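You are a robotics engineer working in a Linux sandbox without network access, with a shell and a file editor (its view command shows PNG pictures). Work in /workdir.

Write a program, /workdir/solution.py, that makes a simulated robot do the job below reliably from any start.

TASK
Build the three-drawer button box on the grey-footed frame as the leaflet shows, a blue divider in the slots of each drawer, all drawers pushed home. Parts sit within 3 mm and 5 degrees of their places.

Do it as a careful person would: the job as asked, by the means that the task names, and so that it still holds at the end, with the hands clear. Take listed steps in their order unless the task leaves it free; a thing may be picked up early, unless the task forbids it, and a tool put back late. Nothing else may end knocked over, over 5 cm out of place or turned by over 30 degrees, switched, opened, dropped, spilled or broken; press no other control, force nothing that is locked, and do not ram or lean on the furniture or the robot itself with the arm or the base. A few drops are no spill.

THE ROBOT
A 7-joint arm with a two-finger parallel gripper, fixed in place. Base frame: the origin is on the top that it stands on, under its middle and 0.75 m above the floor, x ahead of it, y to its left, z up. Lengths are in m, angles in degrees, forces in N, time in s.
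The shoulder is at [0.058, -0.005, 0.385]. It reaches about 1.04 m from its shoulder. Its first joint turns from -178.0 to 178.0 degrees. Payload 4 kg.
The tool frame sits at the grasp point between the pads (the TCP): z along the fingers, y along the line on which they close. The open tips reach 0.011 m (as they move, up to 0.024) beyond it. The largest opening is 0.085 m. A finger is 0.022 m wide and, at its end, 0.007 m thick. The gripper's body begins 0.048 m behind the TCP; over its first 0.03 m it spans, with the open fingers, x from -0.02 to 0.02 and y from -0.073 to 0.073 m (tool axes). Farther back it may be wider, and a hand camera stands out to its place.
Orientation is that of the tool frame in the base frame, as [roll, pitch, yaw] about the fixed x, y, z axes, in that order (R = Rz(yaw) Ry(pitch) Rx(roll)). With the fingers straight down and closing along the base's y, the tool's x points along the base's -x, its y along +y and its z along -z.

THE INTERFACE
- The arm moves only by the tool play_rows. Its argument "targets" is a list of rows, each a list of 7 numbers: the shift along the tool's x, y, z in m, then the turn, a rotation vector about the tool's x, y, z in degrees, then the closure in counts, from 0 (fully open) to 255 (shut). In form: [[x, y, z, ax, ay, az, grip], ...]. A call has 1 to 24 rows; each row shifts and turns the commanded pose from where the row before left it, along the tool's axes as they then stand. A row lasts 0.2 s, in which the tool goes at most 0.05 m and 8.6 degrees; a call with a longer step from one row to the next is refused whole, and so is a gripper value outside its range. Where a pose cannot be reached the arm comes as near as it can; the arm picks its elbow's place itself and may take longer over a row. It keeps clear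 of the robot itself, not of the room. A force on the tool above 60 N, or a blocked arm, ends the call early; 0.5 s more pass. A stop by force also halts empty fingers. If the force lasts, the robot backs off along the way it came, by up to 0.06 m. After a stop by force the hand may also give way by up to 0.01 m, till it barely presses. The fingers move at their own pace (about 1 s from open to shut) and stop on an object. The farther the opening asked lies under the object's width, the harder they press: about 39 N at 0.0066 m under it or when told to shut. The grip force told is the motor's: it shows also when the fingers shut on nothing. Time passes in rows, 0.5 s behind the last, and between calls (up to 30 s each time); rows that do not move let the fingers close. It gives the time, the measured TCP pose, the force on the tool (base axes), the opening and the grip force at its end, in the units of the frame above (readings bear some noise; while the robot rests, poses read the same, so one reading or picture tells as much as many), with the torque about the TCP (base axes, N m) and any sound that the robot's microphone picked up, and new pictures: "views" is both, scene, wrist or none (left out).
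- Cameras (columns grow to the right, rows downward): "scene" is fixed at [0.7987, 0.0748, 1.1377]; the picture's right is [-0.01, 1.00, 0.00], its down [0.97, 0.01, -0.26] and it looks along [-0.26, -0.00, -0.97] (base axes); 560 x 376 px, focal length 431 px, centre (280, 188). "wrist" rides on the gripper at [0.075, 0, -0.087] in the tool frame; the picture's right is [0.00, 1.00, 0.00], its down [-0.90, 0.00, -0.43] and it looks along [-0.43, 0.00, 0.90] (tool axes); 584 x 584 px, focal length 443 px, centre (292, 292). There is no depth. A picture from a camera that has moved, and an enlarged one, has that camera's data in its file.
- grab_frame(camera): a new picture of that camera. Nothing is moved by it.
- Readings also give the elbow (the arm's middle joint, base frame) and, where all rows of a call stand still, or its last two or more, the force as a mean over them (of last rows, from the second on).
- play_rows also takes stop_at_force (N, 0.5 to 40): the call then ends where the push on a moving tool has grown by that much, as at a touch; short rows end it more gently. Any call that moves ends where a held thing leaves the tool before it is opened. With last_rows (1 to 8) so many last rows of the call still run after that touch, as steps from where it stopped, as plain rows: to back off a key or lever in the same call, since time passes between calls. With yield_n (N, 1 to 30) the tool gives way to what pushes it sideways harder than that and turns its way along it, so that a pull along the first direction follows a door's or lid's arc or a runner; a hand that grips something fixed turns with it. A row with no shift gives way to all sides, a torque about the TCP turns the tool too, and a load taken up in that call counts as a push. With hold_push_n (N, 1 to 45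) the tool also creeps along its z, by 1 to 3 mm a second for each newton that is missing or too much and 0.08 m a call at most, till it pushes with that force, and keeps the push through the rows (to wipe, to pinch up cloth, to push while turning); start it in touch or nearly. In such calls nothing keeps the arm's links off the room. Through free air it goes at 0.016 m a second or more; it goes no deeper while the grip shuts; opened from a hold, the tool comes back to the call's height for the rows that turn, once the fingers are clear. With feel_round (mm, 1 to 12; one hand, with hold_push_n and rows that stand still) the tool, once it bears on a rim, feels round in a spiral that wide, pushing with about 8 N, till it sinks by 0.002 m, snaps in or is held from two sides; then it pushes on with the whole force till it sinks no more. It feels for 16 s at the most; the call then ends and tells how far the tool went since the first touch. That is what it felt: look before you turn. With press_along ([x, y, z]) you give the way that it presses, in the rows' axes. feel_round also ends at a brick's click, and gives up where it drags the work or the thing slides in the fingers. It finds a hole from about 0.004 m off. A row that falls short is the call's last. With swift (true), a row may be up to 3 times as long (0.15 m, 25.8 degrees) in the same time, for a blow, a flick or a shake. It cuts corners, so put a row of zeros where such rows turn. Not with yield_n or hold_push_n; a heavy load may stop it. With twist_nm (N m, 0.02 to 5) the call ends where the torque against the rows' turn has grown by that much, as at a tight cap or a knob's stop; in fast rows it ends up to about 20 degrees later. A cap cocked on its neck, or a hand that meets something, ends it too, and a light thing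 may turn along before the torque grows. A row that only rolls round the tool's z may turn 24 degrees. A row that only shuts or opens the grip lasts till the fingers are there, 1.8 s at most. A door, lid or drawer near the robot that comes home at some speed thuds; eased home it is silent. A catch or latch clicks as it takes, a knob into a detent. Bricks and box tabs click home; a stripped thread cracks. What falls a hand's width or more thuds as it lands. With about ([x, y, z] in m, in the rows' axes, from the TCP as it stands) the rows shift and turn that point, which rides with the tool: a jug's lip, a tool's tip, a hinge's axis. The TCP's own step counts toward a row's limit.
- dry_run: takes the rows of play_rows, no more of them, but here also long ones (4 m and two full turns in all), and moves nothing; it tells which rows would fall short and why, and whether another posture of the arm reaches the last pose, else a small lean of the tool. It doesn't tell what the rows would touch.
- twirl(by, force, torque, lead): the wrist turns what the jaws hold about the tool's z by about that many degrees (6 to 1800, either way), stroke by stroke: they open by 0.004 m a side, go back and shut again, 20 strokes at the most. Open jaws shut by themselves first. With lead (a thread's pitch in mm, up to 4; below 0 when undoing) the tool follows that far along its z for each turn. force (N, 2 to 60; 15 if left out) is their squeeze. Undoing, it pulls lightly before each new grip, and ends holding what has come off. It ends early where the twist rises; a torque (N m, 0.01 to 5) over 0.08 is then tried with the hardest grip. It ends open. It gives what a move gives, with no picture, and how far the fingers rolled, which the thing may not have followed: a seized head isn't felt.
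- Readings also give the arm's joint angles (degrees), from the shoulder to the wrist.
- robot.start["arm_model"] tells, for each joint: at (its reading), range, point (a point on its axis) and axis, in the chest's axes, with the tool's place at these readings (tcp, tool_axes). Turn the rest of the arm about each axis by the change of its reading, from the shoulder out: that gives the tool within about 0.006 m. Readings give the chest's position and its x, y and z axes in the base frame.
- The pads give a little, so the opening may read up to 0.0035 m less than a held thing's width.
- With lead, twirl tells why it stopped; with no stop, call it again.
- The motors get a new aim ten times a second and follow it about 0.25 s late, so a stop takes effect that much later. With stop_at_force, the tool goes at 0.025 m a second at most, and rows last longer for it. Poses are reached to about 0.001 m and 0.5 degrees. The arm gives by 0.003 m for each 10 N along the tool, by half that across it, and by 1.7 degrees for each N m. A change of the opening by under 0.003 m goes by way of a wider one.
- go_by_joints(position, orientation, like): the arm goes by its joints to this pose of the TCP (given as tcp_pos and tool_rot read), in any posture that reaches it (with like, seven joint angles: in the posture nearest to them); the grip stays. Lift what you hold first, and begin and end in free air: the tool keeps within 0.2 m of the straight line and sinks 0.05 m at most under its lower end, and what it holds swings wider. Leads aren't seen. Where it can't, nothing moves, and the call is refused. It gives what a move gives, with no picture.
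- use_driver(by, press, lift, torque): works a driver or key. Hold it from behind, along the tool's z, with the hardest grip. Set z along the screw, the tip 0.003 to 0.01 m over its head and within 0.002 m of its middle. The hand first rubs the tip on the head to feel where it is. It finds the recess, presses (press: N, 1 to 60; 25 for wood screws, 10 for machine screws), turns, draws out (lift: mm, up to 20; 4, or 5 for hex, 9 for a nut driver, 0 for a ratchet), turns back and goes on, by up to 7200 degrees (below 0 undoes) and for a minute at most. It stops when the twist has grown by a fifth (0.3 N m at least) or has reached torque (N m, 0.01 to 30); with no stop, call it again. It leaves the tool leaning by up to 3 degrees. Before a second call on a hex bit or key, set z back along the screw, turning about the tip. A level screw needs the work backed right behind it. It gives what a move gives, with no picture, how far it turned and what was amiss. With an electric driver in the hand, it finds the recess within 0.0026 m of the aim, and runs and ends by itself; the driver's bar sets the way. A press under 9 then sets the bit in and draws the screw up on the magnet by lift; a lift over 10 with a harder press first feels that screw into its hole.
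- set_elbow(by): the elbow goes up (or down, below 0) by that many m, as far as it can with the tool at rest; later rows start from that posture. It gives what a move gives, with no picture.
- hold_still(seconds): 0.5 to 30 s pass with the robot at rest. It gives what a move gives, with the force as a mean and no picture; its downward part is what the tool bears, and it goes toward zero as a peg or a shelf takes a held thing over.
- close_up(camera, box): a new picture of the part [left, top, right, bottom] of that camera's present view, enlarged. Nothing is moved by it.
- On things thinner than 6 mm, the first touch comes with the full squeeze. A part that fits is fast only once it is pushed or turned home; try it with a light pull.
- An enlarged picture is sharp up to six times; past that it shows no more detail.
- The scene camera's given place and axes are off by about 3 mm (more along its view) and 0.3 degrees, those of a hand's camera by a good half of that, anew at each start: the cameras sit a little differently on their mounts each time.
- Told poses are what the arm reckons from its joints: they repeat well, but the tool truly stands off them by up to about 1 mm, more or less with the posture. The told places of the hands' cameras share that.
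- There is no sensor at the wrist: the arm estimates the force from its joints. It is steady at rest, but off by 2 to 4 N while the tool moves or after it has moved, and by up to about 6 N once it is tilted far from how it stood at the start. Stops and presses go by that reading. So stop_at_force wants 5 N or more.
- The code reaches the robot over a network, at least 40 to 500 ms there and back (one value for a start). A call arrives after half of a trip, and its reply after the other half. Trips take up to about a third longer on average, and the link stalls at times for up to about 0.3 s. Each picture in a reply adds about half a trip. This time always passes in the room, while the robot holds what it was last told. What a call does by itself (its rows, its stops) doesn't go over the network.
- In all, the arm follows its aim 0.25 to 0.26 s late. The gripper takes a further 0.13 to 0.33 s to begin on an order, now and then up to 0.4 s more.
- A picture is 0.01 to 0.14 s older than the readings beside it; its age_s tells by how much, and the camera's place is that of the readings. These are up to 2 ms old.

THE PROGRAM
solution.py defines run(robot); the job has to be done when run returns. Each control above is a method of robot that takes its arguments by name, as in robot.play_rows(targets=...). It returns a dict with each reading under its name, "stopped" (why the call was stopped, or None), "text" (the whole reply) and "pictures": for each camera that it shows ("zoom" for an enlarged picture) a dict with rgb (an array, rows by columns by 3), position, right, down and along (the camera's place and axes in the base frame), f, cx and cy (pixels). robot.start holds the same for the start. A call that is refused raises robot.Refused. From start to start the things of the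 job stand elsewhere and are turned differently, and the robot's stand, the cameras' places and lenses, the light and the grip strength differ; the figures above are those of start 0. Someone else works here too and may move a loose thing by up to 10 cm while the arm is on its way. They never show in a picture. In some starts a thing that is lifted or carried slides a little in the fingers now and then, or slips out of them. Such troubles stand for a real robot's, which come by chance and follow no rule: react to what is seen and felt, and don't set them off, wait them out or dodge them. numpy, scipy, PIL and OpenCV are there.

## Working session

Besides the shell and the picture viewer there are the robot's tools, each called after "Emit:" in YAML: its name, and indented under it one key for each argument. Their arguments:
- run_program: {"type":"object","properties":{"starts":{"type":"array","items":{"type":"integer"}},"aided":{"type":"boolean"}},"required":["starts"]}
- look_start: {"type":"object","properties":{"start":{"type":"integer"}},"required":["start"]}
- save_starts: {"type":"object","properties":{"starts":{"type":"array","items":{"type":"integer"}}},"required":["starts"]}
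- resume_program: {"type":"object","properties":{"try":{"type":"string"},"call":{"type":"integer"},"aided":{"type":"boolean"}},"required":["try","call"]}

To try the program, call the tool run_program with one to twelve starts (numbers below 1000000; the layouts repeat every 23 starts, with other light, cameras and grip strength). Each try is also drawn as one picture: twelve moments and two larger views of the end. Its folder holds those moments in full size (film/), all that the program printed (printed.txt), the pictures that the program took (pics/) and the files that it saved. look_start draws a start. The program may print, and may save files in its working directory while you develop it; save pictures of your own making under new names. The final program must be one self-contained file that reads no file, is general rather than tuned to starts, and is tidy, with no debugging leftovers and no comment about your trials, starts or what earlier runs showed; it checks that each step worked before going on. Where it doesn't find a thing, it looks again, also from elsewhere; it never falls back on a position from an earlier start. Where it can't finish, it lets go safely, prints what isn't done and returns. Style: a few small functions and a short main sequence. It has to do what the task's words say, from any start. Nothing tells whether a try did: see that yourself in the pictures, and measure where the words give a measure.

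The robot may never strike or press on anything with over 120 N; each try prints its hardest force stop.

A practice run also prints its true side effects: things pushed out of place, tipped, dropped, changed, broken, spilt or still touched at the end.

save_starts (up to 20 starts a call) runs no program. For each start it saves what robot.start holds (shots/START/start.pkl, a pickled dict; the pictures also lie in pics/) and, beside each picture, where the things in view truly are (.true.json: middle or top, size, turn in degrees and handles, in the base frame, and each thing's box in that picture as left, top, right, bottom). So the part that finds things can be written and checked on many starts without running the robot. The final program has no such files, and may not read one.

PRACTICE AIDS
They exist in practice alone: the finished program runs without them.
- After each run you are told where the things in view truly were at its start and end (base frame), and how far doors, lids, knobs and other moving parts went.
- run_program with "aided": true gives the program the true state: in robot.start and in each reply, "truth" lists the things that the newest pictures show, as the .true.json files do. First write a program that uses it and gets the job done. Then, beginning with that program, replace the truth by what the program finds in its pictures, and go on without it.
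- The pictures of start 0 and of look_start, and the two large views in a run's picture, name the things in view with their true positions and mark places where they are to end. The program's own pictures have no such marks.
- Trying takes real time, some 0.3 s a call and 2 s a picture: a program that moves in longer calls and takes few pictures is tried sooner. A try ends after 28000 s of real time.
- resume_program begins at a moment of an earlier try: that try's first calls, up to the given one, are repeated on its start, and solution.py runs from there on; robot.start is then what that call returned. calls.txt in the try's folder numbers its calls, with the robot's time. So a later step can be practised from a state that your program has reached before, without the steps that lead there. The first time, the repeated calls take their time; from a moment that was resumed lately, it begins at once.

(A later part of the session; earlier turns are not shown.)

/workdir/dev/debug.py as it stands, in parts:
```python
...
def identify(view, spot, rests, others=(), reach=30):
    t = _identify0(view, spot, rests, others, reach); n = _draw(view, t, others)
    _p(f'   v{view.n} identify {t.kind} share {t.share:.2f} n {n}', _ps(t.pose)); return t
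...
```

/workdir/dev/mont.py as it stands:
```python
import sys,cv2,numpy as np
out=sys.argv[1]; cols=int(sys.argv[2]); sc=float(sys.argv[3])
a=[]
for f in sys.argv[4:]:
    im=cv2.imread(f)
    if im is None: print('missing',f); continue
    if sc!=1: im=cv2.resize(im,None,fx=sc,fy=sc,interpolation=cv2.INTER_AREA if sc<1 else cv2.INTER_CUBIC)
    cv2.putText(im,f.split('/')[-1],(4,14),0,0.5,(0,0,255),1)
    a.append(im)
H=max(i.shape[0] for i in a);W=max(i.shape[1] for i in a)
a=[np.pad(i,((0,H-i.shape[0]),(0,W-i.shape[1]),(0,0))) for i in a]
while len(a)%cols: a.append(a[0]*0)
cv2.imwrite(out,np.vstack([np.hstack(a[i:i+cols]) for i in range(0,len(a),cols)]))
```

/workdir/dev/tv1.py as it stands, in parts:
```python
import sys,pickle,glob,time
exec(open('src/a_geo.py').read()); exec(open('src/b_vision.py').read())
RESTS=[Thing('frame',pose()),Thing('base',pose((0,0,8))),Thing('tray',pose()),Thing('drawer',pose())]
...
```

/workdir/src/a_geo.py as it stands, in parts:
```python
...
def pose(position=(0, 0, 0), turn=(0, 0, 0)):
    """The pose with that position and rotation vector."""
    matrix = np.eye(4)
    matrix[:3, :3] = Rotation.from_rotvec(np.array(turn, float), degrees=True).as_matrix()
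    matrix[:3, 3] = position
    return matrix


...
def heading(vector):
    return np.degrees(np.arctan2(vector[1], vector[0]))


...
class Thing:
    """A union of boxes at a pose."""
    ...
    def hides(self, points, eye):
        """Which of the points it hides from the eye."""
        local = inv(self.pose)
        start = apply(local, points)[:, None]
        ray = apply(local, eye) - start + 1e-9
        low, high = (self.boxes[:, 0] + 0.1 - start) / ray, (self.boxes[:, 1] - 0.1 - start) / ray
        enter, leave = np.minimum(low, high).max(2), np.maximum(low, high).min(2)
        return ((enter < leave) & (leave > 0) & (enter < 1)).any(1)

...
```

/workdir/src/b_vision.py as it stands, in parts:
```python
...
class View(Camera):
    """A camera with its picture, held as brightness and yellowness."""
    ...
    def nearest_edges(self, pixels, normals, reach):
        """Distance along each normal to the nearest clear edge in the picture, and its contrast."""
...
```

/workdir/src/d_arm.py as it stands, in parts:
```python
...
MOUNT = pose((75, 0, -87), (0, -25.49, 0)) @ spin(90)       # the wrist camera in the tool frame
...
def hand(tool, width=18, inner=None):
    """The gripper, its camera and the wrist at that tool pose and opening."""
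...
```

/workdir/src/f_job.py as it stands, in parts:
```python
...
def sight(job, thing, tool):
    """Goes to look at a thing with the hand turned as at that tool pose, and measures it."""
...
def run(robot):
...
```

```bash
cd /workdir && cat src/e_plan.py
```

```text
# ---------------------------------------------------------------- planning

# Walls to pinch: the middle of the top edge, the direction, shifts along it, and depths of the fingertips.
FRAME_WALLS = [((58, 0, 50), 90, (0, 15), (34, 22)), ((-58, 0, 50), 90, (0, 15), (34, 22)), ((0, 58.5, 50), 0, (0, 22), (34, 22))]
WALLS = {
    'frame': FRAME_WALLS,
    'base': FRAME_WALLS,
    'tray': [((x, y, 26), 90 * (y == 0), (0, 20), (18,)) for x, y in ((58, 0), (-58, 0), (0, 58.5), (0, -58.5))],
    'drawer': [((0, -56.5, 43), 0, (37, 34), (23, 17)), ((0, 56.5, 43), 0, (24,), (23,)),
               ((53.5, 0, 43), 90, (0, 25), (23,)), ((-53.5, 0, 43), 90, (0, 25), (23,))],
    'divider': [((0, 0, 38), 90, (0, 20, 32), (21, 14, 9))],
}
Grasp = collections.namedtuple('Grasp', 'cost opened closed')   # the tool in the part's frame, before and after
Target = collections.namedtuple('Target', 'host seat pull')     # a drawer goes in `pull` short of its seat
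Plan = collections.namedtuple('Plan', 'cost part grasp target', defaults=(np.inf, None, None, None))


@functools.cache
def grasps(kind):
    """Ways to pinch a wall of a part. For more reach the hand may lean along the wall, or across it,
    which tips the part up as the fingers close."""
    found, part = [], Thing(kind, pose())
    for top, along, shifts, depths in WALLS[kind]:
        for shift, depth, turn, lean in itertools.product(sorted({*shifts, *np.negative(shifts)}), depths, (0, 180),
                                                          (0, 15, -15, 30, -30, 45, -45)):
            pinch = pose(top, (0, 0, along)) @ pose((shift, 0, -depth / 2), (0, 0, turn))
            tool = pointing((0, 0, -depth / 2), 0, lean)
            tool = moved(tool, (-14 * tool[0, 2], 0, 11 * abs(tool[2, 0]) - 24 * tool[2, 2]))
            if hand(pinch @ tool, inner=2.5).grown((2, 0, 2)).gap([part]) < 0.2:
                continue
            for roll in (0, 10, -10, 20, -20, 28, -28):
                opened = pinch @ pose(turn=(roll, 0, 0)) @ tool
                tips_up = (opened @ inv(pinch @ tool))[2, 3] > 0 or kind == 'divider'
                if not roll or tips_up and hand(opened).gap([part]) > 1.5:
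                    cost = abs(lean) / 15 + abs(abs(shift) - shifts[0]) / 20 + (depths[0] - depth) / 6 + abs(roll) * 0.6
                    found.append(Grasp(cost, opened, pinch @ tool))
    return sorted(found, key=lambda grasp: grasp.cost)


def effort(tool, things):
    """How awkward it is to come down to a tool pose among those things; infinite where it can't be done."""
    cost = strain(tool) + strain(raised(tool, 60))
    if cost == np.inf:
        return cost
    gap = min(hand(raised(tool, height)).gap(things) for height in (0, 60, 130))
    return cost + 10 / gap if gap > 2 else np.inf


def goal_of(target):
    return target.seat if target.host is None else target.host.pose @ target.seat


def entry_of(target):
    return goal_of(target) @ pose((0, -target.pull, 0))


def placing_effort(job, part, tool, target):
    """Effort of putting a part on a target, with the tool at that pose in the part's frame."""
    if part.at(entry_of(target)).gap(job.things(part, *job.stack * (target.host is not None))) < 3:
        return np.inf
    ends = [entry_of(target), goal_of(target)] if target.pull else [goal_of(target)]
    return max(effort(end @ tool, job.things(part)) for end in ends) + (30 - target.pull) / 10 * (target.pull > 0)


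def targets_for(job, kind):
    """The ways in which a part of that kind can go onto the box."""
    host = [t for t in job.stack if t.kind in (('drawer',) if kind == 'divider' else ('base', 'frame'))][-1]
    turns = (0, 180) if kind in ('divider', 'tray') else (0,)
    pulls = (30, 15, 4) if kind == 'drawer' else (0,)
    return [Target(host, pose(SEATS[kind], (0, 0, turn)), pull) for turn in turns for pull in pulls]


def best_transfer(job, parts, targets):
    """The cheapest plan that takes one of the parts from where it lies to one of the targets."""
    best = Plan()
    for part in parts:
        for grasp in grasps(part.kind):
            if grasp.cost > best.cost:
                break
            picking = grasp.cost + effort(part.pose @ grasp.opened, job.things(part))
            for target in targets if picking < best.cost else ():
                cost = picking + placing_effort(job, part, grasp.closed, target)
                if cost < best.cost:
                    best = Plan(cost, part, grasp, target)
    return best


def direct_plan(job, kind):
    return best_transfer(job, [t for t in job.loose if t.kind == kind], targets_for(job, kind))


def free_places(job, part):
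    """Level poses on bare table, the handiest first."""
    awkward = abs(norm((GRID - SHOULDER)[..., :2], axis=2) - 480) + norm(GRID - job.stack[0].middle, axis=2) / 3
    spots = peaks((around(job.wood, 0, 96) > 0.95) / np.float32(100 + awkward), 0, 4)
    places = [pose(spot - (0, 0, part.boxes[..., 2].min()), (0, 0, yaw)) for spot in spots for yaw in range(0, 360, 45)]
    return [place for place in places if part.at(place).gap(job.things(part, job.fixed['table'])) > 20]


def detour_plan(job, kind):
    """A plan that sets down the part itself, a neighbour or the bare base elsewhere, so that the step can be done."""
    def cost_with(part, where):
        here, part.pose = part.pose, where
        cost, part.pose = direct_plan(job, kind).cost, here
        return cost

    movable = sorted((t for t in job.loose if t.kind != 'divider'), key=lambda t: norm(t.middle - job.stack[0].middle))
    in_the_way = [t for t in movable if cost_with(t, raised(t.pose, 2000)) < np.inf]
    for part in in_the_way + [t for t in movable if t.kind == kind] + job.stack * (job.done == 0):
        plans = []
        for place in free_places(job, part):
            plan = best_transfer(job, [part], [Target(None, place, 0)])
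            if plan.cost < np.inf:
                plans.append(plan._replace(cost=plan.cost + cost_with(part, place)))
            if sum(p.cost < np.inf for p in plans) == 6:
                break
        best = min(plans, key=lambda p: p.cost, default=Plan())
        if best.cost < np.inf:
            return best
    return Plan()


def clear_height(job, path):
    """The path, lifted where the hand or its load would otherwise pass close to something."""
    things, margin = job.things(job.held), 12 if job.held is None else 20
    for floor in range(int(min(p[2, 3] for p in path)), 520, 12):
        lifted = [within_reach(raised(p, max(0, floor - p[2, 3]))) for p in path]
        if all(job.gap_at(p, things) > margin for p in lifted):
            return lifted
    raise Trouble('no free way')


def viewpoint(job, thing, tool):
    """A pose a little above the tool pose, and turned like it, that gives a good view of the thing."""
    def cost(where):
        camera = Camera(job.arm.lens, where @ MOUNT, job.carried_at(where))
        _, normals, motion = camera.sight(thing, pose(thing.middle), job.things(thing, job.held), 2)
        rate = np.einsum('ni,nij->nj', normals, motion)
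        spread = np.sqrt(np.trace(inv(rate.T @ rate + np.diag(RESTING ** -2))))
        return 3 * spread + 60 / (len(rate) + 1) + norm(where[:3, 3] - tool[:3, 3]) / 150

    level = spin(facing_of(tool))
    spots = [within_reach(moved(tool, apply(level, shift))) for shift in
             itertools.product((-90, -45, 0, 45), (-100, -50, 0, 50, 100), (35, 65, 100, 150))]
    things = job.things(job.held)
    free = [s for s in spots if min(job.gap_at(s, things), job.gap_at(s, [thing.grown((60, 60, 0))])) > 15]
    return min(free, key=cost, default=within_reach(raised(tool, 200)))
```

```bash
cd /workdir && cat src/f_job.py; cat dev/debug.py; cat dev/build.sh
```

```text
# ---------------------------------------------------------------- looking

class Job:
    """What is known of the table: fixed things, loose parts, the box so far, and the part in the hand."""

    def __init__(self, robot):
        self.arm, self.loose, self.stack = Arm(robot), [], []
        self.fixed = {'stand': Thing('stand', pose()),
                      'table': Thing('table', pose(), block((-2000, 2000), (-2000, 2000), (-50, -6)))}
        self.held = self.grip = self.origin = self.wood = None
        self.box_seen = False

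    @property
    def done(self):
        return max(0, len(self.stack) - 1)

    def things(self, *without):
        return [t for t in [*self.fixed.values(), *self.loose, *self.stack] if t not in without]

    def carried_at(self, tool):
        return [hand(tool)] + ([] if self.held is None else [self.held.at(tool @ self.grip)])

    def gap_at(self, tool, things):
        return min(carried.gap(things) for carried in self.carried_at(tool))

    def missing(self):
        needed = collections.Counter(STEPS[self.done:] + [self.done] * (not self.box_seen))
        return needed - collections.Counter(t.kind for t in [*self.loose, self.held] if t)

    def move(self, thing, where):
        """Takes a thing's new pose; a part of the box takes the whole box along."""
        motion = where @ inv(thing.pose)
        for member in self.stack if thing in self.stack else [thing]:
            member.pose = motion @ member.pose

    def add(self, thing):
        if thing.kind == self.done:
            self.stack, self.box_seen = self.stack or [Thing('base', thing.pose)], True
            self.move(self.stack[0], thing.pose)
        else:
            self.loose.append(thing)

    def forget(self, thing):
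        if thing in self.stack:
            self.box_seen = False
        self.loose = [t for t in self.loose if t is not thing]


def close_up(job, camera, view, spot):
    half = int(min(125 * view.scale(spot), view.size.min() / 2 - 1))
    u, v = np.clip(view.project(spot), half, view.size - half - 1).astype(int).tolist()
    close = job.arm.view(camera, [u - half, v - half, u + half, v + half])
    close.blockers = view.blockers
    return close


def search_boxes(job, camera, view):
    """Identifies what stands at each likely spot, until no box part is missing."""
    rests = [Thing(kind, pose()) for kind in ('frame', 'tray', 'drawer')] + [Thing(job.done, pose((0, 0, 8)))]
    spots = box_spots(view)
    if job.done and not job.box_seen:
        spots = [job.stack[0].middle] + box_spots(view, job.stack[-1].middle[2] * 0.7) + spots
    for spot in spots:
        known = job.loose + job.stack * job.box_seen
        if set(job.missing()) - {'divider'} and all(norm((t.middle - spot)[:2]) > 60 for t in known):
            found = identify(close_up(job, camera, view, spot + (0, 0, 25)), spot, rests, known, reach=36)
            if found.share > GOOD and found.kind in job.missing():
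                job.add(found)


def search_dividers(job, camera, view):
    """Picks the dividers out of each blue spot, and the rack under them."""
    rests = [Thing('divider', pose((0, 0, 6))), Thing('divider', pose((-19, 0, 1.6), (0, 90, 0)))]
    for spot in divider_spots(view):
        if 'divider' not in job.missing():
            return
        close = close_up(job, camera, view, spot + (0, 0, 25))
        blue, standing = blue_only(close, colour_levels(view)[0]), False
        while 'divider' in job.missing():
            found = identify(blue, spot, rests, [t.grown(3) for t in job.loose + job.stack], reach=66)
            if found.share < 0.5 or found.surplus < 10:
                break
            job.add(found)
            standing = standing or found.pose[2, 2] > 0.9
        if standing:
            job.fixed['rack'] = identify(close, spot, [Thing('rack', pose())], job.loose, reach=48)


def park(job, turn, lean):
    """Draws the arm in toward its stand, clear of the scene camera's view, with the wrist camera looking out."""
    arm = job.arm
    bearing = np.clip(heading(1000 * np.array(arm.robot.start['pictures']['scene']['position']) - SHOULDER) + turn, -100, 70)
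    goal = pointing(apply(spin(bearing), (360, 0, 450)) + SHOULDER * (1, 1, 0), bearing, lean)
    if arm.tool[2, 3] < 360:
        arm.follow(within_reach(raised(arm.tool, 360 - arm.tool[2, 3])))
    arm.swing(goal)


def survey(job):
    """Looks for everything that is missing, with both cameras and from one place after another."""
    for place in [None] * bool(job.stack) + [(0, 25), (-50, 35), (50, 35), (0, 55), (0, 0)]:
        if place:
            park(job, *place)
        else:
            travel(job, within_reach(raised(job.arm.tool, 140)))
        for camera in ('scene', 'wrist') if place else ('wrist', 'scene'):
            view = job.arm.view(camera)
            view.blockers = job.carried_at(job.arm.tool)
            if camera == 'scene' and place:
                job.wood = table_maps(view, 0)[0]
                leaflet = find_leaflet(view)
                if leaflet.share > GOOD:
                    job.fixed['leaflet'] = leaflet.grown(8)
            search_boxes(job, camera, view)
            search_dividers(job, camera, view)
            if not job.missing() and 'leaflet' in job.fixed:
                return


def look(job):
    """A wrist view, with the held part measured anew in it, since it may slide in the fingers."""
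    view, tool = job.arm.view('wrist'), job.arm.tool
    if job.held is not None:
        if job.arm.width < 1:
            raise Trouble('the hand is empty')
        held = job.held.at(tool @ job.grip)
        fit = locate(view, held, (4, 3, 4, 0, 3, 0), slack=FREE, pivot=tool)
        if fit.share < 0.8:
            tries = [shifted(held, tool, (0, 0, 0, 0, turn, 0)) for turn in range(-32, 33, 8)]
            fit = max([fit] + [locate(view, t, (14, 3, 14, 0, 4, 0), slack=FREE, pivot=tool) for t in tries],
                      key=lambda t: t.surplus)
        if fit.share < 0.55:
            raise Trouble(f'the {fit.kind} cannot be made out in the hand')
        job.held.pose, job.grip = fit.pose, inv(tool) @ fit.pose
        view.blockers.append(fit.grown(1))
    return view


def refresh(job, view, things, reach):
    """Measures anew those of the things that the view shows well."""
    for thing in things:
        fit = locate(view, thing, (reach, reach, 0, 0, 0, 2), job.things(thing))
        if fit.share > GOOD and fit.surplus > 25:
            thing.pose = fit.pose


def sight(job, thing, tool):
    """Goes to look at a thing with the hand turned as at that tool pose, and measures it."""
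    travel(job, viewpoint(job, thing, tool))
    view = look(job)
    fit = locate(view, thing, (16, 16, 0, 0, 0, 7), job.things(thing))
    if fit.share < GOOD:
        job.forget(thing)
        raise Lost(f'the {thing.kind} is not where it was')
    job.move(thing, fit.pose)
    refresh(job, view, [t for t in job.loose if t is not thing and t.kind != 'divider'], 10)
    return view


# ---------------------------------------------------------------- handling

ENTRY = {'drawer': 50, 'divider': 44, 'frame': 13, 'tray': 13, 'base': 13}     # eased down from this high


def travel(job, goal, down=True):
    """Goes up, across just clear of everything, and down to the goal, or else stays above it."""
    path = clear_height(job, route(job.arm.tool, goal))
    job.arm.follow(path[0], *path, path[-1], *[goal, goal] * down, step=45)


def fetch(job, part, grasp):
    """Pinches a part and lifts it off."""
    arm = job.arm
    arm.grip(AJAR)
    if abs(arm.joints[2]) > 50 or abs(arm.joints[4]) > 90:
        arm.follow(within_reach(raised(arm.tool, 360 - arm.tool[2, 3])))
        above = part.pose @ grasp.opened
        arm.swing(within_reach(raised(above, 360 - above[2, 3])))
    sight(job, part, raised(part.pose @ grasp.opened, 20))
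    travel(job, part.pose @ grasp.opened, down=False)
    if arm.ease(part.pose @ grasp.opened, step=5) > 3:
        raise Trouble(f'the fingers met something on the way to the {part.kind}')
    arm.grip(SHUT)
    if not 1.5 < arm.width < 5.5 + norm(offset(grasp.opened, grasp.closed)[3:]) / 3:
        raise Trouble(f'the fingers did not close on the wall of the {part.kind}')
    job.forget(part)
    job.held, job.grip, job.origin = part, inv(grasp.closed), part.pose
    arm.follow(raised(arm.tool, 20), step=8)


def let_go(job):
    part, job.held = job.held, None
    part.pose = job.arm.tool @ job.grip
    job.arm.grip(AJAR)
    if part not in job.stack:
        job.loose.append(part)


def set_down(job, place):
    """Puts the held part on the table."""
    travel(job, raised(place, 25) @ inv(job.grip))
    look(job)
    job.arm.ease(raised(place, -1) @ inv(job.grip))
    let_go(job)


def insert(job, target, dither):
    """Lowers the held part into its seat, sliding a drawer home, and checks that it sits there."""
    arm, part = job.arm, job.held
    sight(job, target.host, raised(entry_of(target), ENTRY[part.kind] - 10) @ inv(job.grip))
    entry = entry_of(target) @ pose(dither)
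    travel(job, raised(entry, ENTRY[part.kind] + 6) @ inv(job.grip))
    look(job)
    arm.settle(raised(entry, ENTRY[part.kind]) @ inv(job.grip))
    if target.pull:
        if arm.ease(raised(entry, 1) @ inv(job.grip)) > 2:
            raise Trouble('the drawer caught on the frame')
        arm.ease(goal_of(target) @ pose(dither + (0, 0.3, 1)) @ inv(job.grip), step=4)
    arm.ease(goal_of(target) @ pose(dither + (0, 0, -1)) @ inv(job.grip))
    look(job)
    if part.error(goal_of(target)) > 2.5:
        raise Trouble(f'the {part.kind} did not go home')


def check(job, part, target):
    """Looks at the part that was let go, and counts it to the box if it sits in its place."""
    view = sight(job, part, job.arm.tool)
    if part.kind in ('drawer', 'divider'):
        refresh(job, view, [target.host], 4)
    if part.error(goal_of(target)) > 2.5:
        raise Trouble(f'the {part.kind} is not in its place')
    job.forget(part)
    job.stack.append(part)


def install(job, kind, attempt):
    """One step of the leaflet."""
    if job.held is None:
        plan = direct_plan(job, kind)
        if plan.part is None:
            survey(job)
            plan = detour_plan(job, kind)
            if plan.part is not None:
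                fetch(job, plan.part, plan.grasp)
                set_down(job, plan.target.seat)
                plan = direct_plan(job, kind)
        if plan.part is None:
            raise Trouble(f'no way to take a {kind} to the box')
        fetch(job, plan.part, plan.grasp)
    part = job.held
    target = min(targets_for(job, kind), key=lambda t: placing_effort(job, part, inv(job.grip), t))
    insert(job, target, np.array([(0, 0.6, -0.6)[attempt % 3], 0, 0]))
    let_go(job)
    check(job, part, target)


def recover(job):
    """Gets the hand free and finds again whatever is missing."""
    arm = job.arm
    if job.held is not None and arm.width < 1:
        job.held = None
    if job.held is None:
        arm.grip(AJAR)
    arm.follow(clear_height(job, [arm.tool])[0], step=10)
    if job.missing():
        survey(job)


def run(robot):
    job = Job(robot)
    survey(job)
    for kind in STEPS:
        for attempt in range(5):
            try:
                install(job, kind, attempt)
                break
            except Trouble as trouble:
                print(f'{kind}: {trouble}')
                recover(job)
        else:
            print('Not done:', ', '.join(STEPS[job.done:]))
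            return
    job.arm.follow(within_reach(raised(job.arm.tool, 100)))


# ================= DEBUG LAYER (development builds only) =================
import pickle as _pk, time as _tm, sys as _sy
np.set_printoptions(suppress=True, precision=1, linewidth=200)
_S = {'n': 0, 'clock': 0, 'calls': 0, 't0': _tm.time(), 'log': [], 'job': None}
def _p(*a): print(f"[{_S['clock']:6.1f} c{_S['calls']}]", *a)
def _ps(T):
    return f"{T[:3,3]} yaw {heading(T[:3,0]):.2f} tilt {np.degrees(T[2,0]):.2f},{np.degrees(T[2,1]):.2f}"
class _Proxy:
    def __init__(s, r): s._r = r; s.start = r.start; s.Refused = r.Refused
    def __getattr__(s, name):
        f = getattr(s._r, name)
        def g(**kw):
            _S['calls'] += 1
            try: r = f(**kw)
            except s.Refused as e:
                _p('REFUSED', name, str(e)[:200]); _S['log'].append((name, kw, e.args)); raise
            _S['log'].append((name, kw, r)); _S['clock'] = r.get('clock', _S['clock']); _S['last'] = r
            if r.get('stopped'): _p('   STOP', r['stopped'][:150], r.get('force'), r.get('tcp_pos'), r.get('joint angles'))
            extra = [l for l in r['text'].split('\n') if any(w in l.lower() for w in ('sound', 'heard', 'thud', 'click', 'short'))]
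            if extra: _p('   TEXT', extra)
            return r
        return g
_view0 = Arm.view
def _view(self, camera, box=None):
    v = _view0(self, camera, box); r = _S['last']['pictures']
    _S['n'] += 1; v.n = _S['n']; v.canvas = cv2.resize((r['zoom'] if box else r[camera])['rgb'][..., ::-1], None, fx=1.5, fy=1.5, interpolation=cv2.INTER_CUBIC)
    if not _S.get('quiet'): cv2.imwrite(f'v{v.n:03d}.jpg', v.canvas)
    return v
Arm.view = _view
def _draw(view, t, others):
    px, nm, _ = view.sight(t, pose(), others)
    if len(px) and not _S.get('quiet'):
        miss, c = view.nearest_edges(px, nm, 2)
        for p, ok in zip(px, (abs(miss) < 1) & (c > 0.015)):
            cv2.circle(view.canvas, tuple(np.round((p * 1.5 + .25) * 4).astype(int)), 4, (0, 255, 0) if ok else (0, 0, 255), -1, cv2.LINE_AA, 2)
        cv2.imwrite(f'v{view.n:03d}.jpg', view.canvas)
    return len(px)
_locate0, _identify0 = locate, identify
def locate(view, thing, reach, others=(), slack=RESTING, pivot=None):
    t = _locate0(view, thing, reach, others, slack, pivot)
    who = _sy._getframe(1).f_code.co_name
    if who != 'identify' and (t.share > 0 or who != 'refresh') and not (who == 'look' and reach[0] > 10 and t.share < .6):
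        n = _draw(view, t, others) if who != 'refresh' or t.share > GOOD else t.surplus / (t.share - .45 + 1e-9)
        if who != 'refresh' or n > 60:
            d = offset(thing.pose, t.pose) if pivot is None else offset(pivot, t.pose @ inv(thing.pose) @ pivot)
            _p(f'   v{view.n} {who} {t.kind} share {t.share:.2f} n {n:.0f} d {d[:3]} {np.round(d[3:],2).tolist()}', _ps(t.pose) if who != 'look' else '')
    return t
def identify(view, spot, rests, others=(), reach=30):
    t = _identify0(view, spot, rests, others, reach); n = _draw(view, t, others)
    _p(f'   v{view.n} identify {t.kind} share {t.share:.2f} n {n}', _ps(t.pose)); return t
_ease0 = Arm.ease
def _ease(self, goal, *a, **k):
    d0 = offset(self.tool, goal); r = _ease0(self, goal, *a, **k)
    d = offset(self.tool, goal); _p(f"   ease {norm(d0[:3]):.0f} left {goal[:3,3]-self.tool[:3,3]} {d[3:]} F {_S['last']['force']}"); return r
Arm.ease = _ease
def _trace(name, show):
    f = globals()[name]
    def g(job, *a, **k):
        _S['job'] = job; _p(name, show(job, *a, **k)); return f(job, *a, **k)
    globals()[name] = g
_trace('fetch', lambda j, p, g: f"{p.kind} {p.pose[:2,3]} at {g.closed[:3,3]} lean {np.degrees(np.arcsin(g.closed[2,0])):.0f} roll {norm(offset(g.opened,g.closed)[3:]):.0f} joints {j.arm.joints}")
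_trace('insert', lambda j, t, d: f"{j.held.kind} pull {t.pull} dither {d} w {j.arm.width:.1f} joints {j.arm.joints}")
_trace('let_go', lambda j: f"joints {j.arm.joints} ideal {posture(j.arm.tool)}")
_trace('survey', lambda j: dict(j.missing()))
_trace('park', lambda j, *a: a)
_trace('set_down', lambda j, p: _ps(p))
_err0 = Thing.error
def _err(self, where):
    e = _err0(self, where); d = offset(where, self.pose); _p(f'   {_sy._getframe(1).f_code.co_name} error {self.kind} {e:.1f} {d[:3]} {d[3:]}'); return e
Thing.error = _err
_run0 = run
def run(robot):
    try: _run0(_Proxy(robot))
    finally:
        _p('END real', round(_tm.time() - _S['t0']), 'done', _S['job'].done if _S['job'] else None)
        if not _S.get('quiet'): _pk.dump((robot.start, _S['log']), open('log.pkl', 'wb'))
#!/bin/bash
cd /workdir; cat src/*.py > solution.py; [ "$1" = final ] || cat dev/debug.py $1 >> solution.py; python3 -c "import solution" && wc -l solution.py; rm -rf __pycache__
```

```bash
cd /workdir && ls runs/009_start0 runs/009_start0/* | head -100; head -c 9000 runs/009_start0/printed.txt
```

```text
runs/009_start0/calls.txt
runs/009_start0/film.png
runs/009_start0/log.pkl
runs/009_start0/printed.txt
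runs/009_start0/solution.py
runs/009_start0/v001.jpg
runs/009_start0/v002.jpg
runs/009_start0/v003.jpg
runs/009_start0/v004.jpg
runs/009_start0/v005.jpg
runs/009_start0/v006.jpg
runs/009_start0/v007.jpg
runs/009_start0/v008.jpg
runs/009_start0/v009.jpg
runs/009_start0/v010.jpg
runs/009_start0/v011.jpg
runs/009_start0/v012.jpg
runs/009_start0/v013.jpg
runs/009_start0/v014.jpg
runs/009_start0/v015.jpg
runs/009_start0/v016.jpg
runs/009_start0/v017.jpg
runs/009_start0/v018.jpg
runs/009_start0/v019.jpg
runs/009_start0/v020.jpg
runs/009_start0/v021.jpg
runs/009_start0/v022.jpg
runs/009_start0/v023.jpg
runs/009_start0/v024.jpg
runs/009_start0/v025.jpg
runs/009_start0/v026.jpg
runs/009_start0/v027.jpg
runs/009_start0/v028.jpg
runs/009_start0/v029.jpg
runs/009_start0/v030.jpg
runs/009_start0/v031.jpg
runs/009_start0/v032.jpg
runs/009_start0/v033.jpg
runs/009_start0/v034.jpg
runs/009_start0/v035.jpg
runs/009_start0/v036.jpg
runs/009_start0/v037.jpg
runs/009_start0/v038.jpg
runs/009_start0/v039.jpg
runs/009_start0/v040.jpg
runs/009_start0/v041.jpg
runs/009_start0/v042.jpg
runs/009_start0/v043.jpg
runs/009_start0/v044.jpg
runs/009_start0/v045.jpg
runs/009_start0/v046.jpg
runs/009_start0/v047.jpg
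runs/009_start0/v048.jpg
runs/009_start0/v049.jpg
runs/009_start0/v050.jpg
runs/009_start0/v051.jpg
runs/009_start0/v052.jpg
runs/009_start0/v053.jpg
runs/009_start0/v054.jpg
runs/009_start0/v055.jpg
runs/009_start0/v056.jpg
runs/009_start0/v057.jpg
runs/009_start0/v058.jpg
runs/009_start0/v059.jpg
runs/009_start0/v060.jpg
runs/009_start0/v061.jpg
runs/009_start0/v062.jpg
runs/009_start0/v063.jpg
runs/009_start0/v064.jpg
runs/009_start0/v065.jpg
runs/009_start0/v066.jpg
runs/009_start0/v067.jpg
runs/009_start0/v068.jpg
runs/009_start0/v069.jpg
runs/009_start0/v070.jpg
runs/009_start0/v071.jpg
runs/009_start0/v072.jpg
runs/009_start0/v073.jpg
runs/009_start0/v074.jpg
runs/009_start0/v075.jpg
runs/009_start0/v076.jpg
runs/009_start0/v077.jpg
runs/009_start0/v078.jpg
runs/009_start0/v079.jpg
runs/009_start0/v080.jpg
runs/009_start0/v081.jpg
runs/009_start0/v082.jpg
runs/009_start0/v083.jpg
runs/009_start0/v084.jpg
runs/009_start0/v085.jpg
runs/009_start0/v086.jpg
runs/009_start0/v087.jpg
runs/009_start0/v088.jpg
runs/009_start0/v089.jpg
runs/009_start0/v090.jpg
runs/009_start0/v091.jpg
runs/009_start0/v092.jpg
runs/009_start0/v093.jpg
runs/009_start0/v094.jpg
runs/009_start0/v095.jpg
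[   0.0 c0] survey {'drawer': 3, 'divider': 3, 'frame': 2, 'tray': 1, 0: 1}
[   0.0 c0] park (0, 25)
[   9.9 c3]    v1 find_leaflet leaflet share 0.84 n 232 d [ 1.  -4.9 -2.6] [0.21, 1.51, -2.55] [371.1 324.1   0.2] yaw 57.04 tilt -0.04,-28.47
[   9.9 c4]    v2 identify tray share 0.86 n 407 [  77.2 -292.     4.9] yaw -152.02 tilt 0.08,0.01
[   9.9 c5]    v3 identify 0 share 0.96 n 541 [452.5 130.1  12.1] yaw -32.97 tilt -0.32,-0.05
[   9.9 c6]    v4 identify frame share 0.97 n 396 [282.6  15.9   3.7] yaw 151.68 tilt 0.36,0.22
[   9.9 c7]    v5 identify 0 share 0.79 n 546 [ 251.9 -191.3    6.2] yaw 132.99 tilt 0.01,0.15
[   9.9 c8]    v6 identify drawer share 0.87 n 508 [708.6 159.2   3.5] yaw 6.76 tilt -0.36,0.03
[   9.9 c9]    v7 identify drawer share 0.90 n 450 [656.6 372.7   2.2] yaw -132.38 tilt -0.02,-0.43
[   9.9 c10]    v8 identify drawer share 0.95 n 458 [572.4 -27.7   2. ] yaw -59.07 tilt -0.16,-0.45
[   9.9 c11]    v9 identify drawer share 0.41 n 440 [410.1 487.   -0.2] yaw -128.33 tilt -0.11,0.02
[   9.9 c12]    v10 identify drawer share 0.40 n 437 [234.  217.9  -0.2] yaw -116.71 tilt 0.05,0.05
[   9.9 c13]    v11 identify frame share 0.45 n 367 [730.9 720.1  -0. ] yaw 101.07 tilt -0.00,0.09
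[   9.9 c14]    v12 identify drawer share 0.31 n 436 [784.  618.3   0. ] yaw -135.15 tilt 0.02,0.05
[   9.9 c15]    v13 identify tray share 0.54 n 145 [ -1.7 -84.4   0.2] yaw -0.10 tilt -0.07,-0.03
[   9.9 c16]    v14 identify divider share 0.86 n 276 [561.2 283.5   0. ] yaw 138.65 tilt -57.30,0.03
[   9.9 c16]    v14 identify divider share 0.78 n 218 [535.9 250.6   6.2] yaw -135.05 tilt -0.09,0.00
[   9.9 c16]    v14 identify divider share 0.72 n 156 [618.3 339.2   1.5] yaw 23.07 tilt -57.30,0.01
[   9.9 c16]    v14 identify rack share 0.70 n 111 [578.6 293.    1.5] yaw -135.11 tilt -0.00,-0.19
[  31.6 c18]    v16 identify frame share 0.00 n 0 [ 244. -180.    0.] yaw 0.00 tilt 0.00,0.00
[  31.6 c19]    v17 identify frame share 0.00 n 0 [244. 212.   0.] yaw 0.00 tilt 0.00,0.00
[  31.6 c20]    v18 identify frame share 0.00 n 0 [ 308. -220.    0.] yaw 0.00 tilt 0.00,0.00
[  31.6 c21]    v19 identify frame share 0.00 n 0 [324. 324.   0.] yaw 0.00 tilt 0.00,0.00
[  31.6 c22]    v20 identify frame share 0.00 n 0 [ 532. -236.    0.] yaw 0.00 tilt 0.00,0.00
[  31.6 c23]    v21 identify frame share 0.00 n 0 [740. -28.   0.] yaw 0.00 tilt 0.00,0.00
[  31.6 c23] park (-50, 35)
[  31.6 c24] REFUSED go_by_joints it found no way there; nothing moved
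[  37.7 c26]    v22 find_leaflet leaflet share 0.91 n 232 d [ 1.5 -3.9 -3.3] [0.14, 1.5, -2.55] [370.9 324.8  -0.9] yaw 57.04 tilt -0.03,-28.53
[  37.7 c27]    v23 identify 0 share 0.80 n 546 [ 251.9 -191.4    6.1] yaw 132.98 tilt 0.01,0.16
[  37.7 c28]    v24 identify drawer share 0.42 n 441 [410.2 486.8   0.2] yaw -128.27 tilt -0.05,0.01
[  37.7 c29]    v25 identify drawer share 0.40 n 437 [233.9 217.9  -0.2] yaw -116.68 tilt 0.05,0.04
[  37.7 c30]    v26 identify tray share 0.33 n 405 [ 31.3 -88.7  -0.9] yaw -90.02 tilt 0.03,0.24
[  37.7 c31]    v27 identify 0 share 0.42 n 432 [725.1 726.6   7.9] yaw -135.18 tilt -0.19,0.09
[  37.7 c32]    v28 identify drawer share 0.31 n 436 [784.  618.4  -0.1] yaw -135.15 tilt 0.01,0.01
[  52.4 c34]    v30 identify frame share 0.00 n 0 [ 244. -196.    0.] yaw 0.00 tilt 0.00,0.00
[  52.4 c35]    v31 identify frame share 0.00 n 0 [436. -52.   0.] yaw 0.00 tilt 0.00,0.00
[  52.4 c36]    v32 identify frame share 0.00 n 0 [ 108. -388.    0.] yaw 0.00 tilt 0.00,0.00
[  52.4 c37]    v33 identify frame share 0.00 n 0 [ 292. -484.    0.] yaw 0.00 tilt 0.00,0.00
[  52.4 c38]    v34 identify frame share 0.00 n 0 [ 444. -324.    0.] yaw 0.00 tilt 0.00,0.00
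[  52.4 c38] park (50, 35)
[  59.2 c40]    v35 find_leaflet leaflet share 0.92 n 232 d [ 1.5 -3.9 -3.3] [0.14, 1.5, -2.55] [370.9 324.8  -0.9] yaw 57.05 tilt -0.03,-28.53
[  59.2 c41]    v36 identify 0 share 0.80 n 546 [ 251.9 -191.4    6.2] yaw 132.98 tilt 0.01,0.15
[  59.2 c42]    v37 identify drawer share 0.41 n 441 [410.3 486.8   0.3] yaw -128.27 tilt -0.05,0.01
[  59.2 c43]    v38 identify drawer share 0.39 n 437 [234.3 217.7   0.3] yaw -116.65 tilt 0.07,0.08
[  59.2 c44]    v39 identify frame share 0.31 n 382 [   8.8 -109.3   -0.4] yaw 11.95 tilt 0.04,0.05
[  59.2 c45]    v40 identify drawer share 0.43 n 494 [728.1 724.3  -0.4] yaw -78.91 tilt 0.09,-0.08
[  59.2 c46]    v41 identify tray share 0.31 n 407 [777.1 618.7  -0.2] yaw -135.21 tilt -0.27,0.04
[  73.9 c48]    v43 identify frame share 0.00 n 0 [228. 204.   0.] yaw 0.00 tilt 0.00,0.00
[  73.9 c49]    v44 identify frame share 0.00 n 0 [132. 220.   0.] yaw 0.00 tilt 0.00,0.00
[  73.9 c50]    v45 identify frame share 0.00 n 0 [420. 492.   0.] yaw 0.00 tilt 0.00,0.00
[  73.9 c51]    v46 identify frame share 0.00 n 0 [404. 644.   0.] yaw 0.00 tilt 0.00,0.00
[  73.9 c52]    v47 identify frame share 0.00 n 0 [ 36. 380.   0.] yaw 0.00 tilt 0.00,0.00
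[  73.9 c53]    v48 identify frame share 0.00 n 0 [340. 364.   0.] yaw 0.00 tilt 0.00,0.00
[  73.9 c54]    v49 identify frame share 0.00 n 0 [212. 356.   0.] yaw 0.00 tilt 0.00,0.00
[  73.9 c55]    v50 identify frame share 0.00 n 0 [124. 516.   0.] yaw 0.00 tilt 0.00,0.00
[  73.9 c55] park (0, 55)
[  80.9 c57]    v51 find_leaflet leaflet share 0.84 n 232 d [ 0.9 -4.9 -2.6] [0.19, 1.53, -2.55] [371.1 324.    0.2] yaw 57.03 tilt -0.05,-28.48
[  80.9 c58]    v52 identify 0 share 0.80 n 546 [ 251.9 -191.4    6.2] yaw 132.99 tilt 0.01,0.15
[  80.9 c59]    v53 identify drawer share 0.42 n 441 [410.3 486.9   0.1] yaw -128.29 tilt -0.11,0.02
[  80.9 c60]    v54 identify drawer share 0.39 n 437 [234.2 217.8   0.5] yaw -116.66 tilt 0.05,0.06
[  80.9 c61]    v55 identify tray share 0.42 n 377 [694.9 701.    0.4] yaw -135.42 tilt -0.29,0.23
[  80.9 c62]    v56 identify tray share 0.30 n 408 [777.1 618.8  -0.3] yaw 44.82 tilt 0.30,-0.06
[  80.9 c63]    v57 identify drawer share 0.49 n 168 [ 22.3 -83.3   0.2] yaw 179.56 tilt 0.03,0.12
[  94.4 c65]    v59 identify frame share 0.00 n 0 [476. 276.   0.] yaw 0.00 tilt 0.00,0.00
[  94.4 c66]    v60 identify frame share 0.00 n 0 [ 500. -212.    0.] yaw 0.00 tilt 0.00,0.00
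[  94.4 c67]    v61 identify frame share 0.00 n 0 [916. 428.   0.] yaw 0.00 tilt 0.00,0.00
[  94.4 c68]    v62 identify frame share 0.00 n 0 [1020.  324.    0.] yaw 0.00 tilt 0.00,0.00
[  94.4 c69]    v63 identify frame share 0.00 n 0 [948. 188.   0.] yaw 0.00 tilt 0.00,0.00
[  94.4 c70]    v64 identify frame share 0.00 n 0 [1140.  380.    0.] yaw 0.00 tilt 0.00,0.00
[  94.4 c71]    v65 identify frame share 0.00 n 0 [748. -20.   0.] yaw 0.00 tilt 0.00,0.00
[  94.4 c71] park (0, 0)
[ 102.6 c73]    v66 find_leaflet leaflet share 0.88 n 232 d [ 1.4 -4.1 -3.1] [0.14, 1.5, -2.55] [371.  324.6  -0.6] yaw 57.04 tilt -0.03,-28.52
[ 102.6 c74]    v67 identify 0 share 0.80 n 546 [ 252.  -191.3    6.4] yaw 133.00 tilt -0.00,0.14
[ 102.6 c75]    v68 identify drawer share 0.40 n 441 [410.2 486.9   0.1] yaw -128.25 tilt -0.07,0.02
[ 102.6 c76]    v69 identify drawer share 0.40 n 437 [234.2 217.5   0.2] yaw -116.21 tilt 0.14,0.13
[ 102.6 c77]    v70 identify 0 share 0.42 n 465 [713.4 727.8   8.6] yaw 102.53 tilt 0.03,0.06
[ 102.6 c78]    v71 identify tray share 0.30 n 407 [777.1 618.6  -0.2] yaw -135.19 tilt -0.26,0.04
[ 102.6 c79]    v72 identify tray share 0.20 n 365 [812.9 581.5  -0.3] yaw -45.20 tilt 0.01,0.31
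[ 116.9 c81]    v74 identify frame share 0.00 n 0 [ 252. -188.    0.] yaw 0.00 tilt 0.00,0.00
[ 116.9 c82]    v75 identify frame share 0.00 n 0 [244. 212.   0.] yaw 0.00 tilt 0.00,0.00
[ 116.9 c83]    v76 identify frame share 0.00 n 0 [  28. -108.    0.] yaw 0.00 tilt 0.00,0.00
[ 116.9 c84]    v77 identify frame share 0.00 n 0 [68. -4.  0.] yaw 0.00 tilt 0.00,0.00
[ 116.9 c85]    v78 identify frame share 0.00 n 0 [-132. -116.    0.] yaw 0.00 tilt 0.00,0.00
[ 116.9 c86]    v79 identify frame share 0.00 n 0 [-276.  -68.    0.] yaw 0.00 tilt 0.00,0.00
[ 116.9 c87]    v80 identify frame share 0.00 n 0 [-252. -404.    0.] yaw 0.00 tilt 0.00,0.00
[ 116.9 c88]    v81 identify frame share 0.00 n 0 [ 540. -212.    0.] yaw 0.00 tilt 0.00,0.00
[ 116.9 c88] fetch drawer [708.6 159.2] at [-37.  -56.5  44. ] lean 0 roll 0 joints [ 7.2  6.2  2.2 91.8 -0.2 81.8  1.2]
[ 128.3 c91]    v82 sight drawer share 0.00 n 0 d [ 0.  0. -0.] [-0.0, 0.0, -0.0] [708.6 159.2   3.5] yaw 6.76 tilt -0.36,0.03
drawer: the drawer is not where it was
[ 130.2 c93] survey {'drawer': 1, 'frame': 1}
[ 133.6 c96]    v84 identify frame share 0.00 n 0 [700. 156.   0.] yaw 0.00 tilt 0.00,0.00
[ 133.6 c97]    v85 identify frame share 0.00 n 0 [ 404. -116.    0.] yaw 0.00 tilt 0.00,0.00
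[ 133.6 c98]    v86 identify frame share 0.00 n 0 [756. -20.   0.] yaw 0.00 tilt 0.00,0.00
[ 135.6 c100]    v88 identify 0 share 0.80 n 546 [ 251.8 -191.4    6.1] yaw 132.99 tilt 0.02,0.17
[ 135.6 c101]    v89 identify drawer share 0.90 n 167 [708.3 159.6   0.2] yaw 6.77 tilt -0.24,-0.00
[ 135.6 c102]    v90 identify drawer share 0.40 n 440 [410.  487.   -0.2] yaw -128.32 tilt -0.06,0.05
[ 
```

```bash
cd /workdir && python3 -c "
import json
for t in json.load(open('shots/0/pics/000_scene.true.json')) if False else []: print(t)
"; ls shots/0 shots/0/pics; python3 - <<'E'
import json,glob
f=glob.glob('/workdir/shots/0/**/*scene*.true.json',recursive=True)
print(f)
d=json.load(open(f[0]))
for t in (d if isinstance(d,list) else d.get('things',d)): print(t)
E
```

```text
shots/0:
pics
start.pkl

shots/0/pics:
000_scene.json
000_scene.png
000_scene.true.json
000_wrist.json
000_wrist.png
000_wrist.true.json
['/workdir/shots/0/pics/000_scene.true.json']
{'name': 'grey-footed drawer frame', 'centre': [0.453, 0.131, 0.033], 'size': [0.148, 0.124, 0.066], 'yaw': -33.0, 'tilt': 0, 'foot_top_z': [0.0, 0.066], 'box': [268, 134, 336, 207]}
{'name': 'white drawer frame', 'centre': [0.282, 0.015, 0.029], 'size': [0.14, 0.12, 0.058], 'yaw': 152.0, 'tilt': 0, 'foot_top_z': [0.0, 0.058], 'box': [229, 79, 292, 145]}
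{'name': 'white drawer frame', 'centre': [0.251, -0.193, 0.029], 'size': [0.14, 0.12, 0.058], 'yaw': 133.0, 'tilt': 0, 'foot_top_z': [0.0, 0.058], 'box': [152, 67, 221, 134]}
{'name': 'white top tray', 'centre': [0.077, -0.293, 0.013], 'size': [0.14, 0.12, 0.026], 'yaw': -152.0, 'tilt': 0, 'foot_top_z': [0.0, 0.026], 'box': [128, 19, 187, 78]}
{'name': 'frosted drawer', 'centre': [0.649, 0.378, 0.022], 'size': [0.11, 0.134, 0.043], 'yaw': -132.0, 'tilt': 0, 'foot_top_z': [0.0, 0.043], 'box': [364, 216, 430, 279]}
{'name': 'blue divider', 'centre': [0.535, 0.25, 0.025], 'size': [0.003, 0.109, 0.038], 'yaw': 45.0, 'tilt': 0, 'foot_top_z': [0.006, 0.044], 'box': [332, 185, 363, 217]}
{'name': 'frosted drawer', 'centre': [0.565, -0.033, 0.022], 'size': [0.11, 0.134, 0.043], 'yaw': -59.0, 'tilt': 0, 'foot_top_z': [0.0, 0.043], 'box': [213, 184, 271, 244]}
{'name': 'blue divider', 'centre': [0.564, 0.278, 0.025], 'size': [0.003, 0.109, 0.038], 'yaw': 45.0, 'tilt': 0, 'foot_top_z': [0.006, 0.044], 'box': [343, 196, 374, 227]}
{'name': 'frosted drawer', 'centre': [0.709, 0.15, 0.022], 'size': [0.11, 0.134, 0.043], 'yaw': 7.0, 'tilt': 0, 'foot_top_z': [0.0, 0.043], 'box': [283, 242, 340, 292]}
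{'name': 'blue divider', 'centre': [0.592, 0.306, 0.025], 'size': [0.003, 0.109, 0.038], 'yaw': 45.0, 'tilt': 0, 'foot_top_z': [0.006, 0.044], 'box': [354, 207, 386, 238]}
```

```bash
cd /workdir && python3 dev/mont.py /tmp/m.png 2 0.9 runs/009_start0/v003.jpg runs/009_start0/v005.jpg runs/009_start0/v004.jpg runs/009_start0/v014.jpg
```

```text
(no output)
```

View /tmp/m.png

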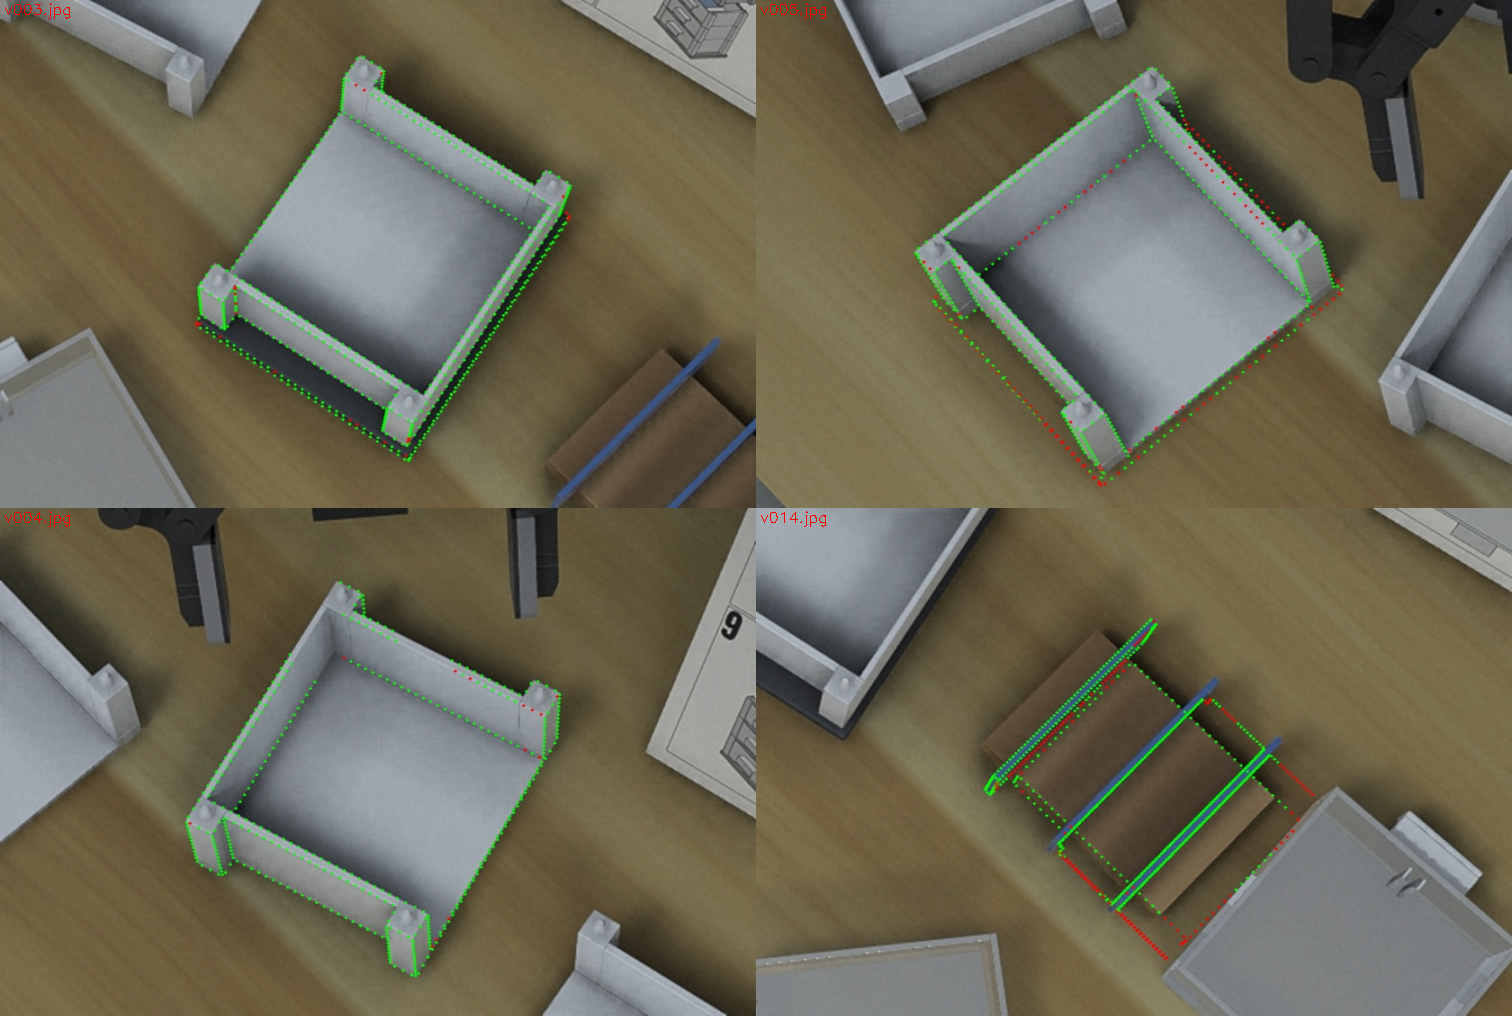

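```bash
cd /workdir && python3 - <<'E'
import re
p='src/a_geo.py'; s=open(p).read()
s=s.replace("return ((enter < leave) & (leave > 0) & (enter < 1)).any(1)","return ((enter < leave) & (leave > 0) & (leave < 1)).any(1)")
open(p,'w').write(s)
E
cat > dev/replay.py <<'E'
"""Replays the survey offline on the pictures of an earlier run."""
import pickle, sys
exec(open('/workdir/dev/load.py').read())
def load(run):
    start, log = pickle.load(open(f'/workdir/runs/{run}/log.pkl','rb'))
    views=[]; arm=None
    class R: pass
    for name,kw,r in log:
        if isinstance(r,dict) and r.get('pictures'):
            for k,p in r['pictures'].items():
                cam = kw.get('camera',k)
                tool = pose(1000*np.array(r['tcp_pos'])); tool[:3,:3]=Rotation.from_euler('xyz',r['tool_rot'],degrees=True).as_matrix()
                where = tool@MOUNT
                if cam=='scene':
                    where = pose(1000*np.asarray(p['position'])); where[:3,:3]=Rotation.from_matrix(np.array([p['right'],p['down'],p['along']]).T).as_matrix()
                views.append((p,where,tool,1000*r['gripper_width'],cam))
    return start, log, views
def getview(views,n):
    p,where,tool,w,cam=views[n-1]; v=View(p,where,[hand(tool,w)]); v.rgb=p['rgb']; v.tool=tool; v.width=w; return v
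def draw(v,things,name,others=()):
    c=cv2.resize(v.rgb[...,::-1],None,fx=1.5,fy=1.5,interpolation=cv2.INTER_CUBIC)
    for t in things:
        px,nm,_=v.sight(t,pose(),others)
        if len(px)==0: continue
        miss,ct=v.nearest_edges(px,nm,2)
        for p,ok in zip(px,(abs(miss)<1)&(ct>0.015)):
            cv2.circle(c,tuple(np.round((p*1.5+.25)*4).astype(int)),4,(0,255,0) if ok else (0,0,255),-1,cv2.LINE_AA,2)
    cv2.imwrite(name,c)
def ps(T): return f"{T[:3,3]} yaw {heading(T[:3,0]):.2f} tilt {np.degrees(T[2,0]):.2f},{np.degrees(T[2,1]):.2f}"
np.set_printoptions(suppress=True, precision=1, linewidth=200)
E
cat dev/load.py; cat > /tmp/t.py <<'E'
exec(open('/workdir/dev/replay.py').read())
start,log,views=load('009_start0')
for n,spot in [(2,(77,-292)),(3,(452,130)),(4,(282,16)),(5,(252,-191)),(6,(708,159)),(7,(656,372)),(8,(572,-27)),(16,(252,-191)),(15,(452,130)),(15,(572,-27)),(15,(708,159)),(82,(708,159))]:
    v=getview(views,n); out=[]
    for t in [Thing(k,pose()) for k in ('frame','tray','drawer')]+[Thing(0,pose((0,0,8)))]:
        f=identify(v,np.array([*spot,0.]),[t],reach=36); out.append(f"{t.kind} {f.share:.2f} n {f.surplus/(f.share-.45):.0f} z {f.pose[2,3]:.1f}")
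    print(n,' | '.join(out))
E
python3 /tmp/t.py
```

```text
import glob,pickle,json,time,sys
for _f in sorted(glob.glob('/workdir/src/*.py')): exec(compile(open(_f).read(),_f,'exec'))
np.set_printoptions(suppress=True,precision=1,linewidth=200)
KN={'grey-footed drawer frame':'base','white drawer frame':'frame','white top tray':'tray','frosted drawer':'drawer','blue divider':'divider'}Traceback (most recent call last):
  File "/tmp/t.py", line 2, in <module>
    start,log,views=load('009_start0')
                    ~~~~^^^^^^^^^^^^^^
  File "<string>", line 12, in load
KeyError: 'tcp_pos'
```

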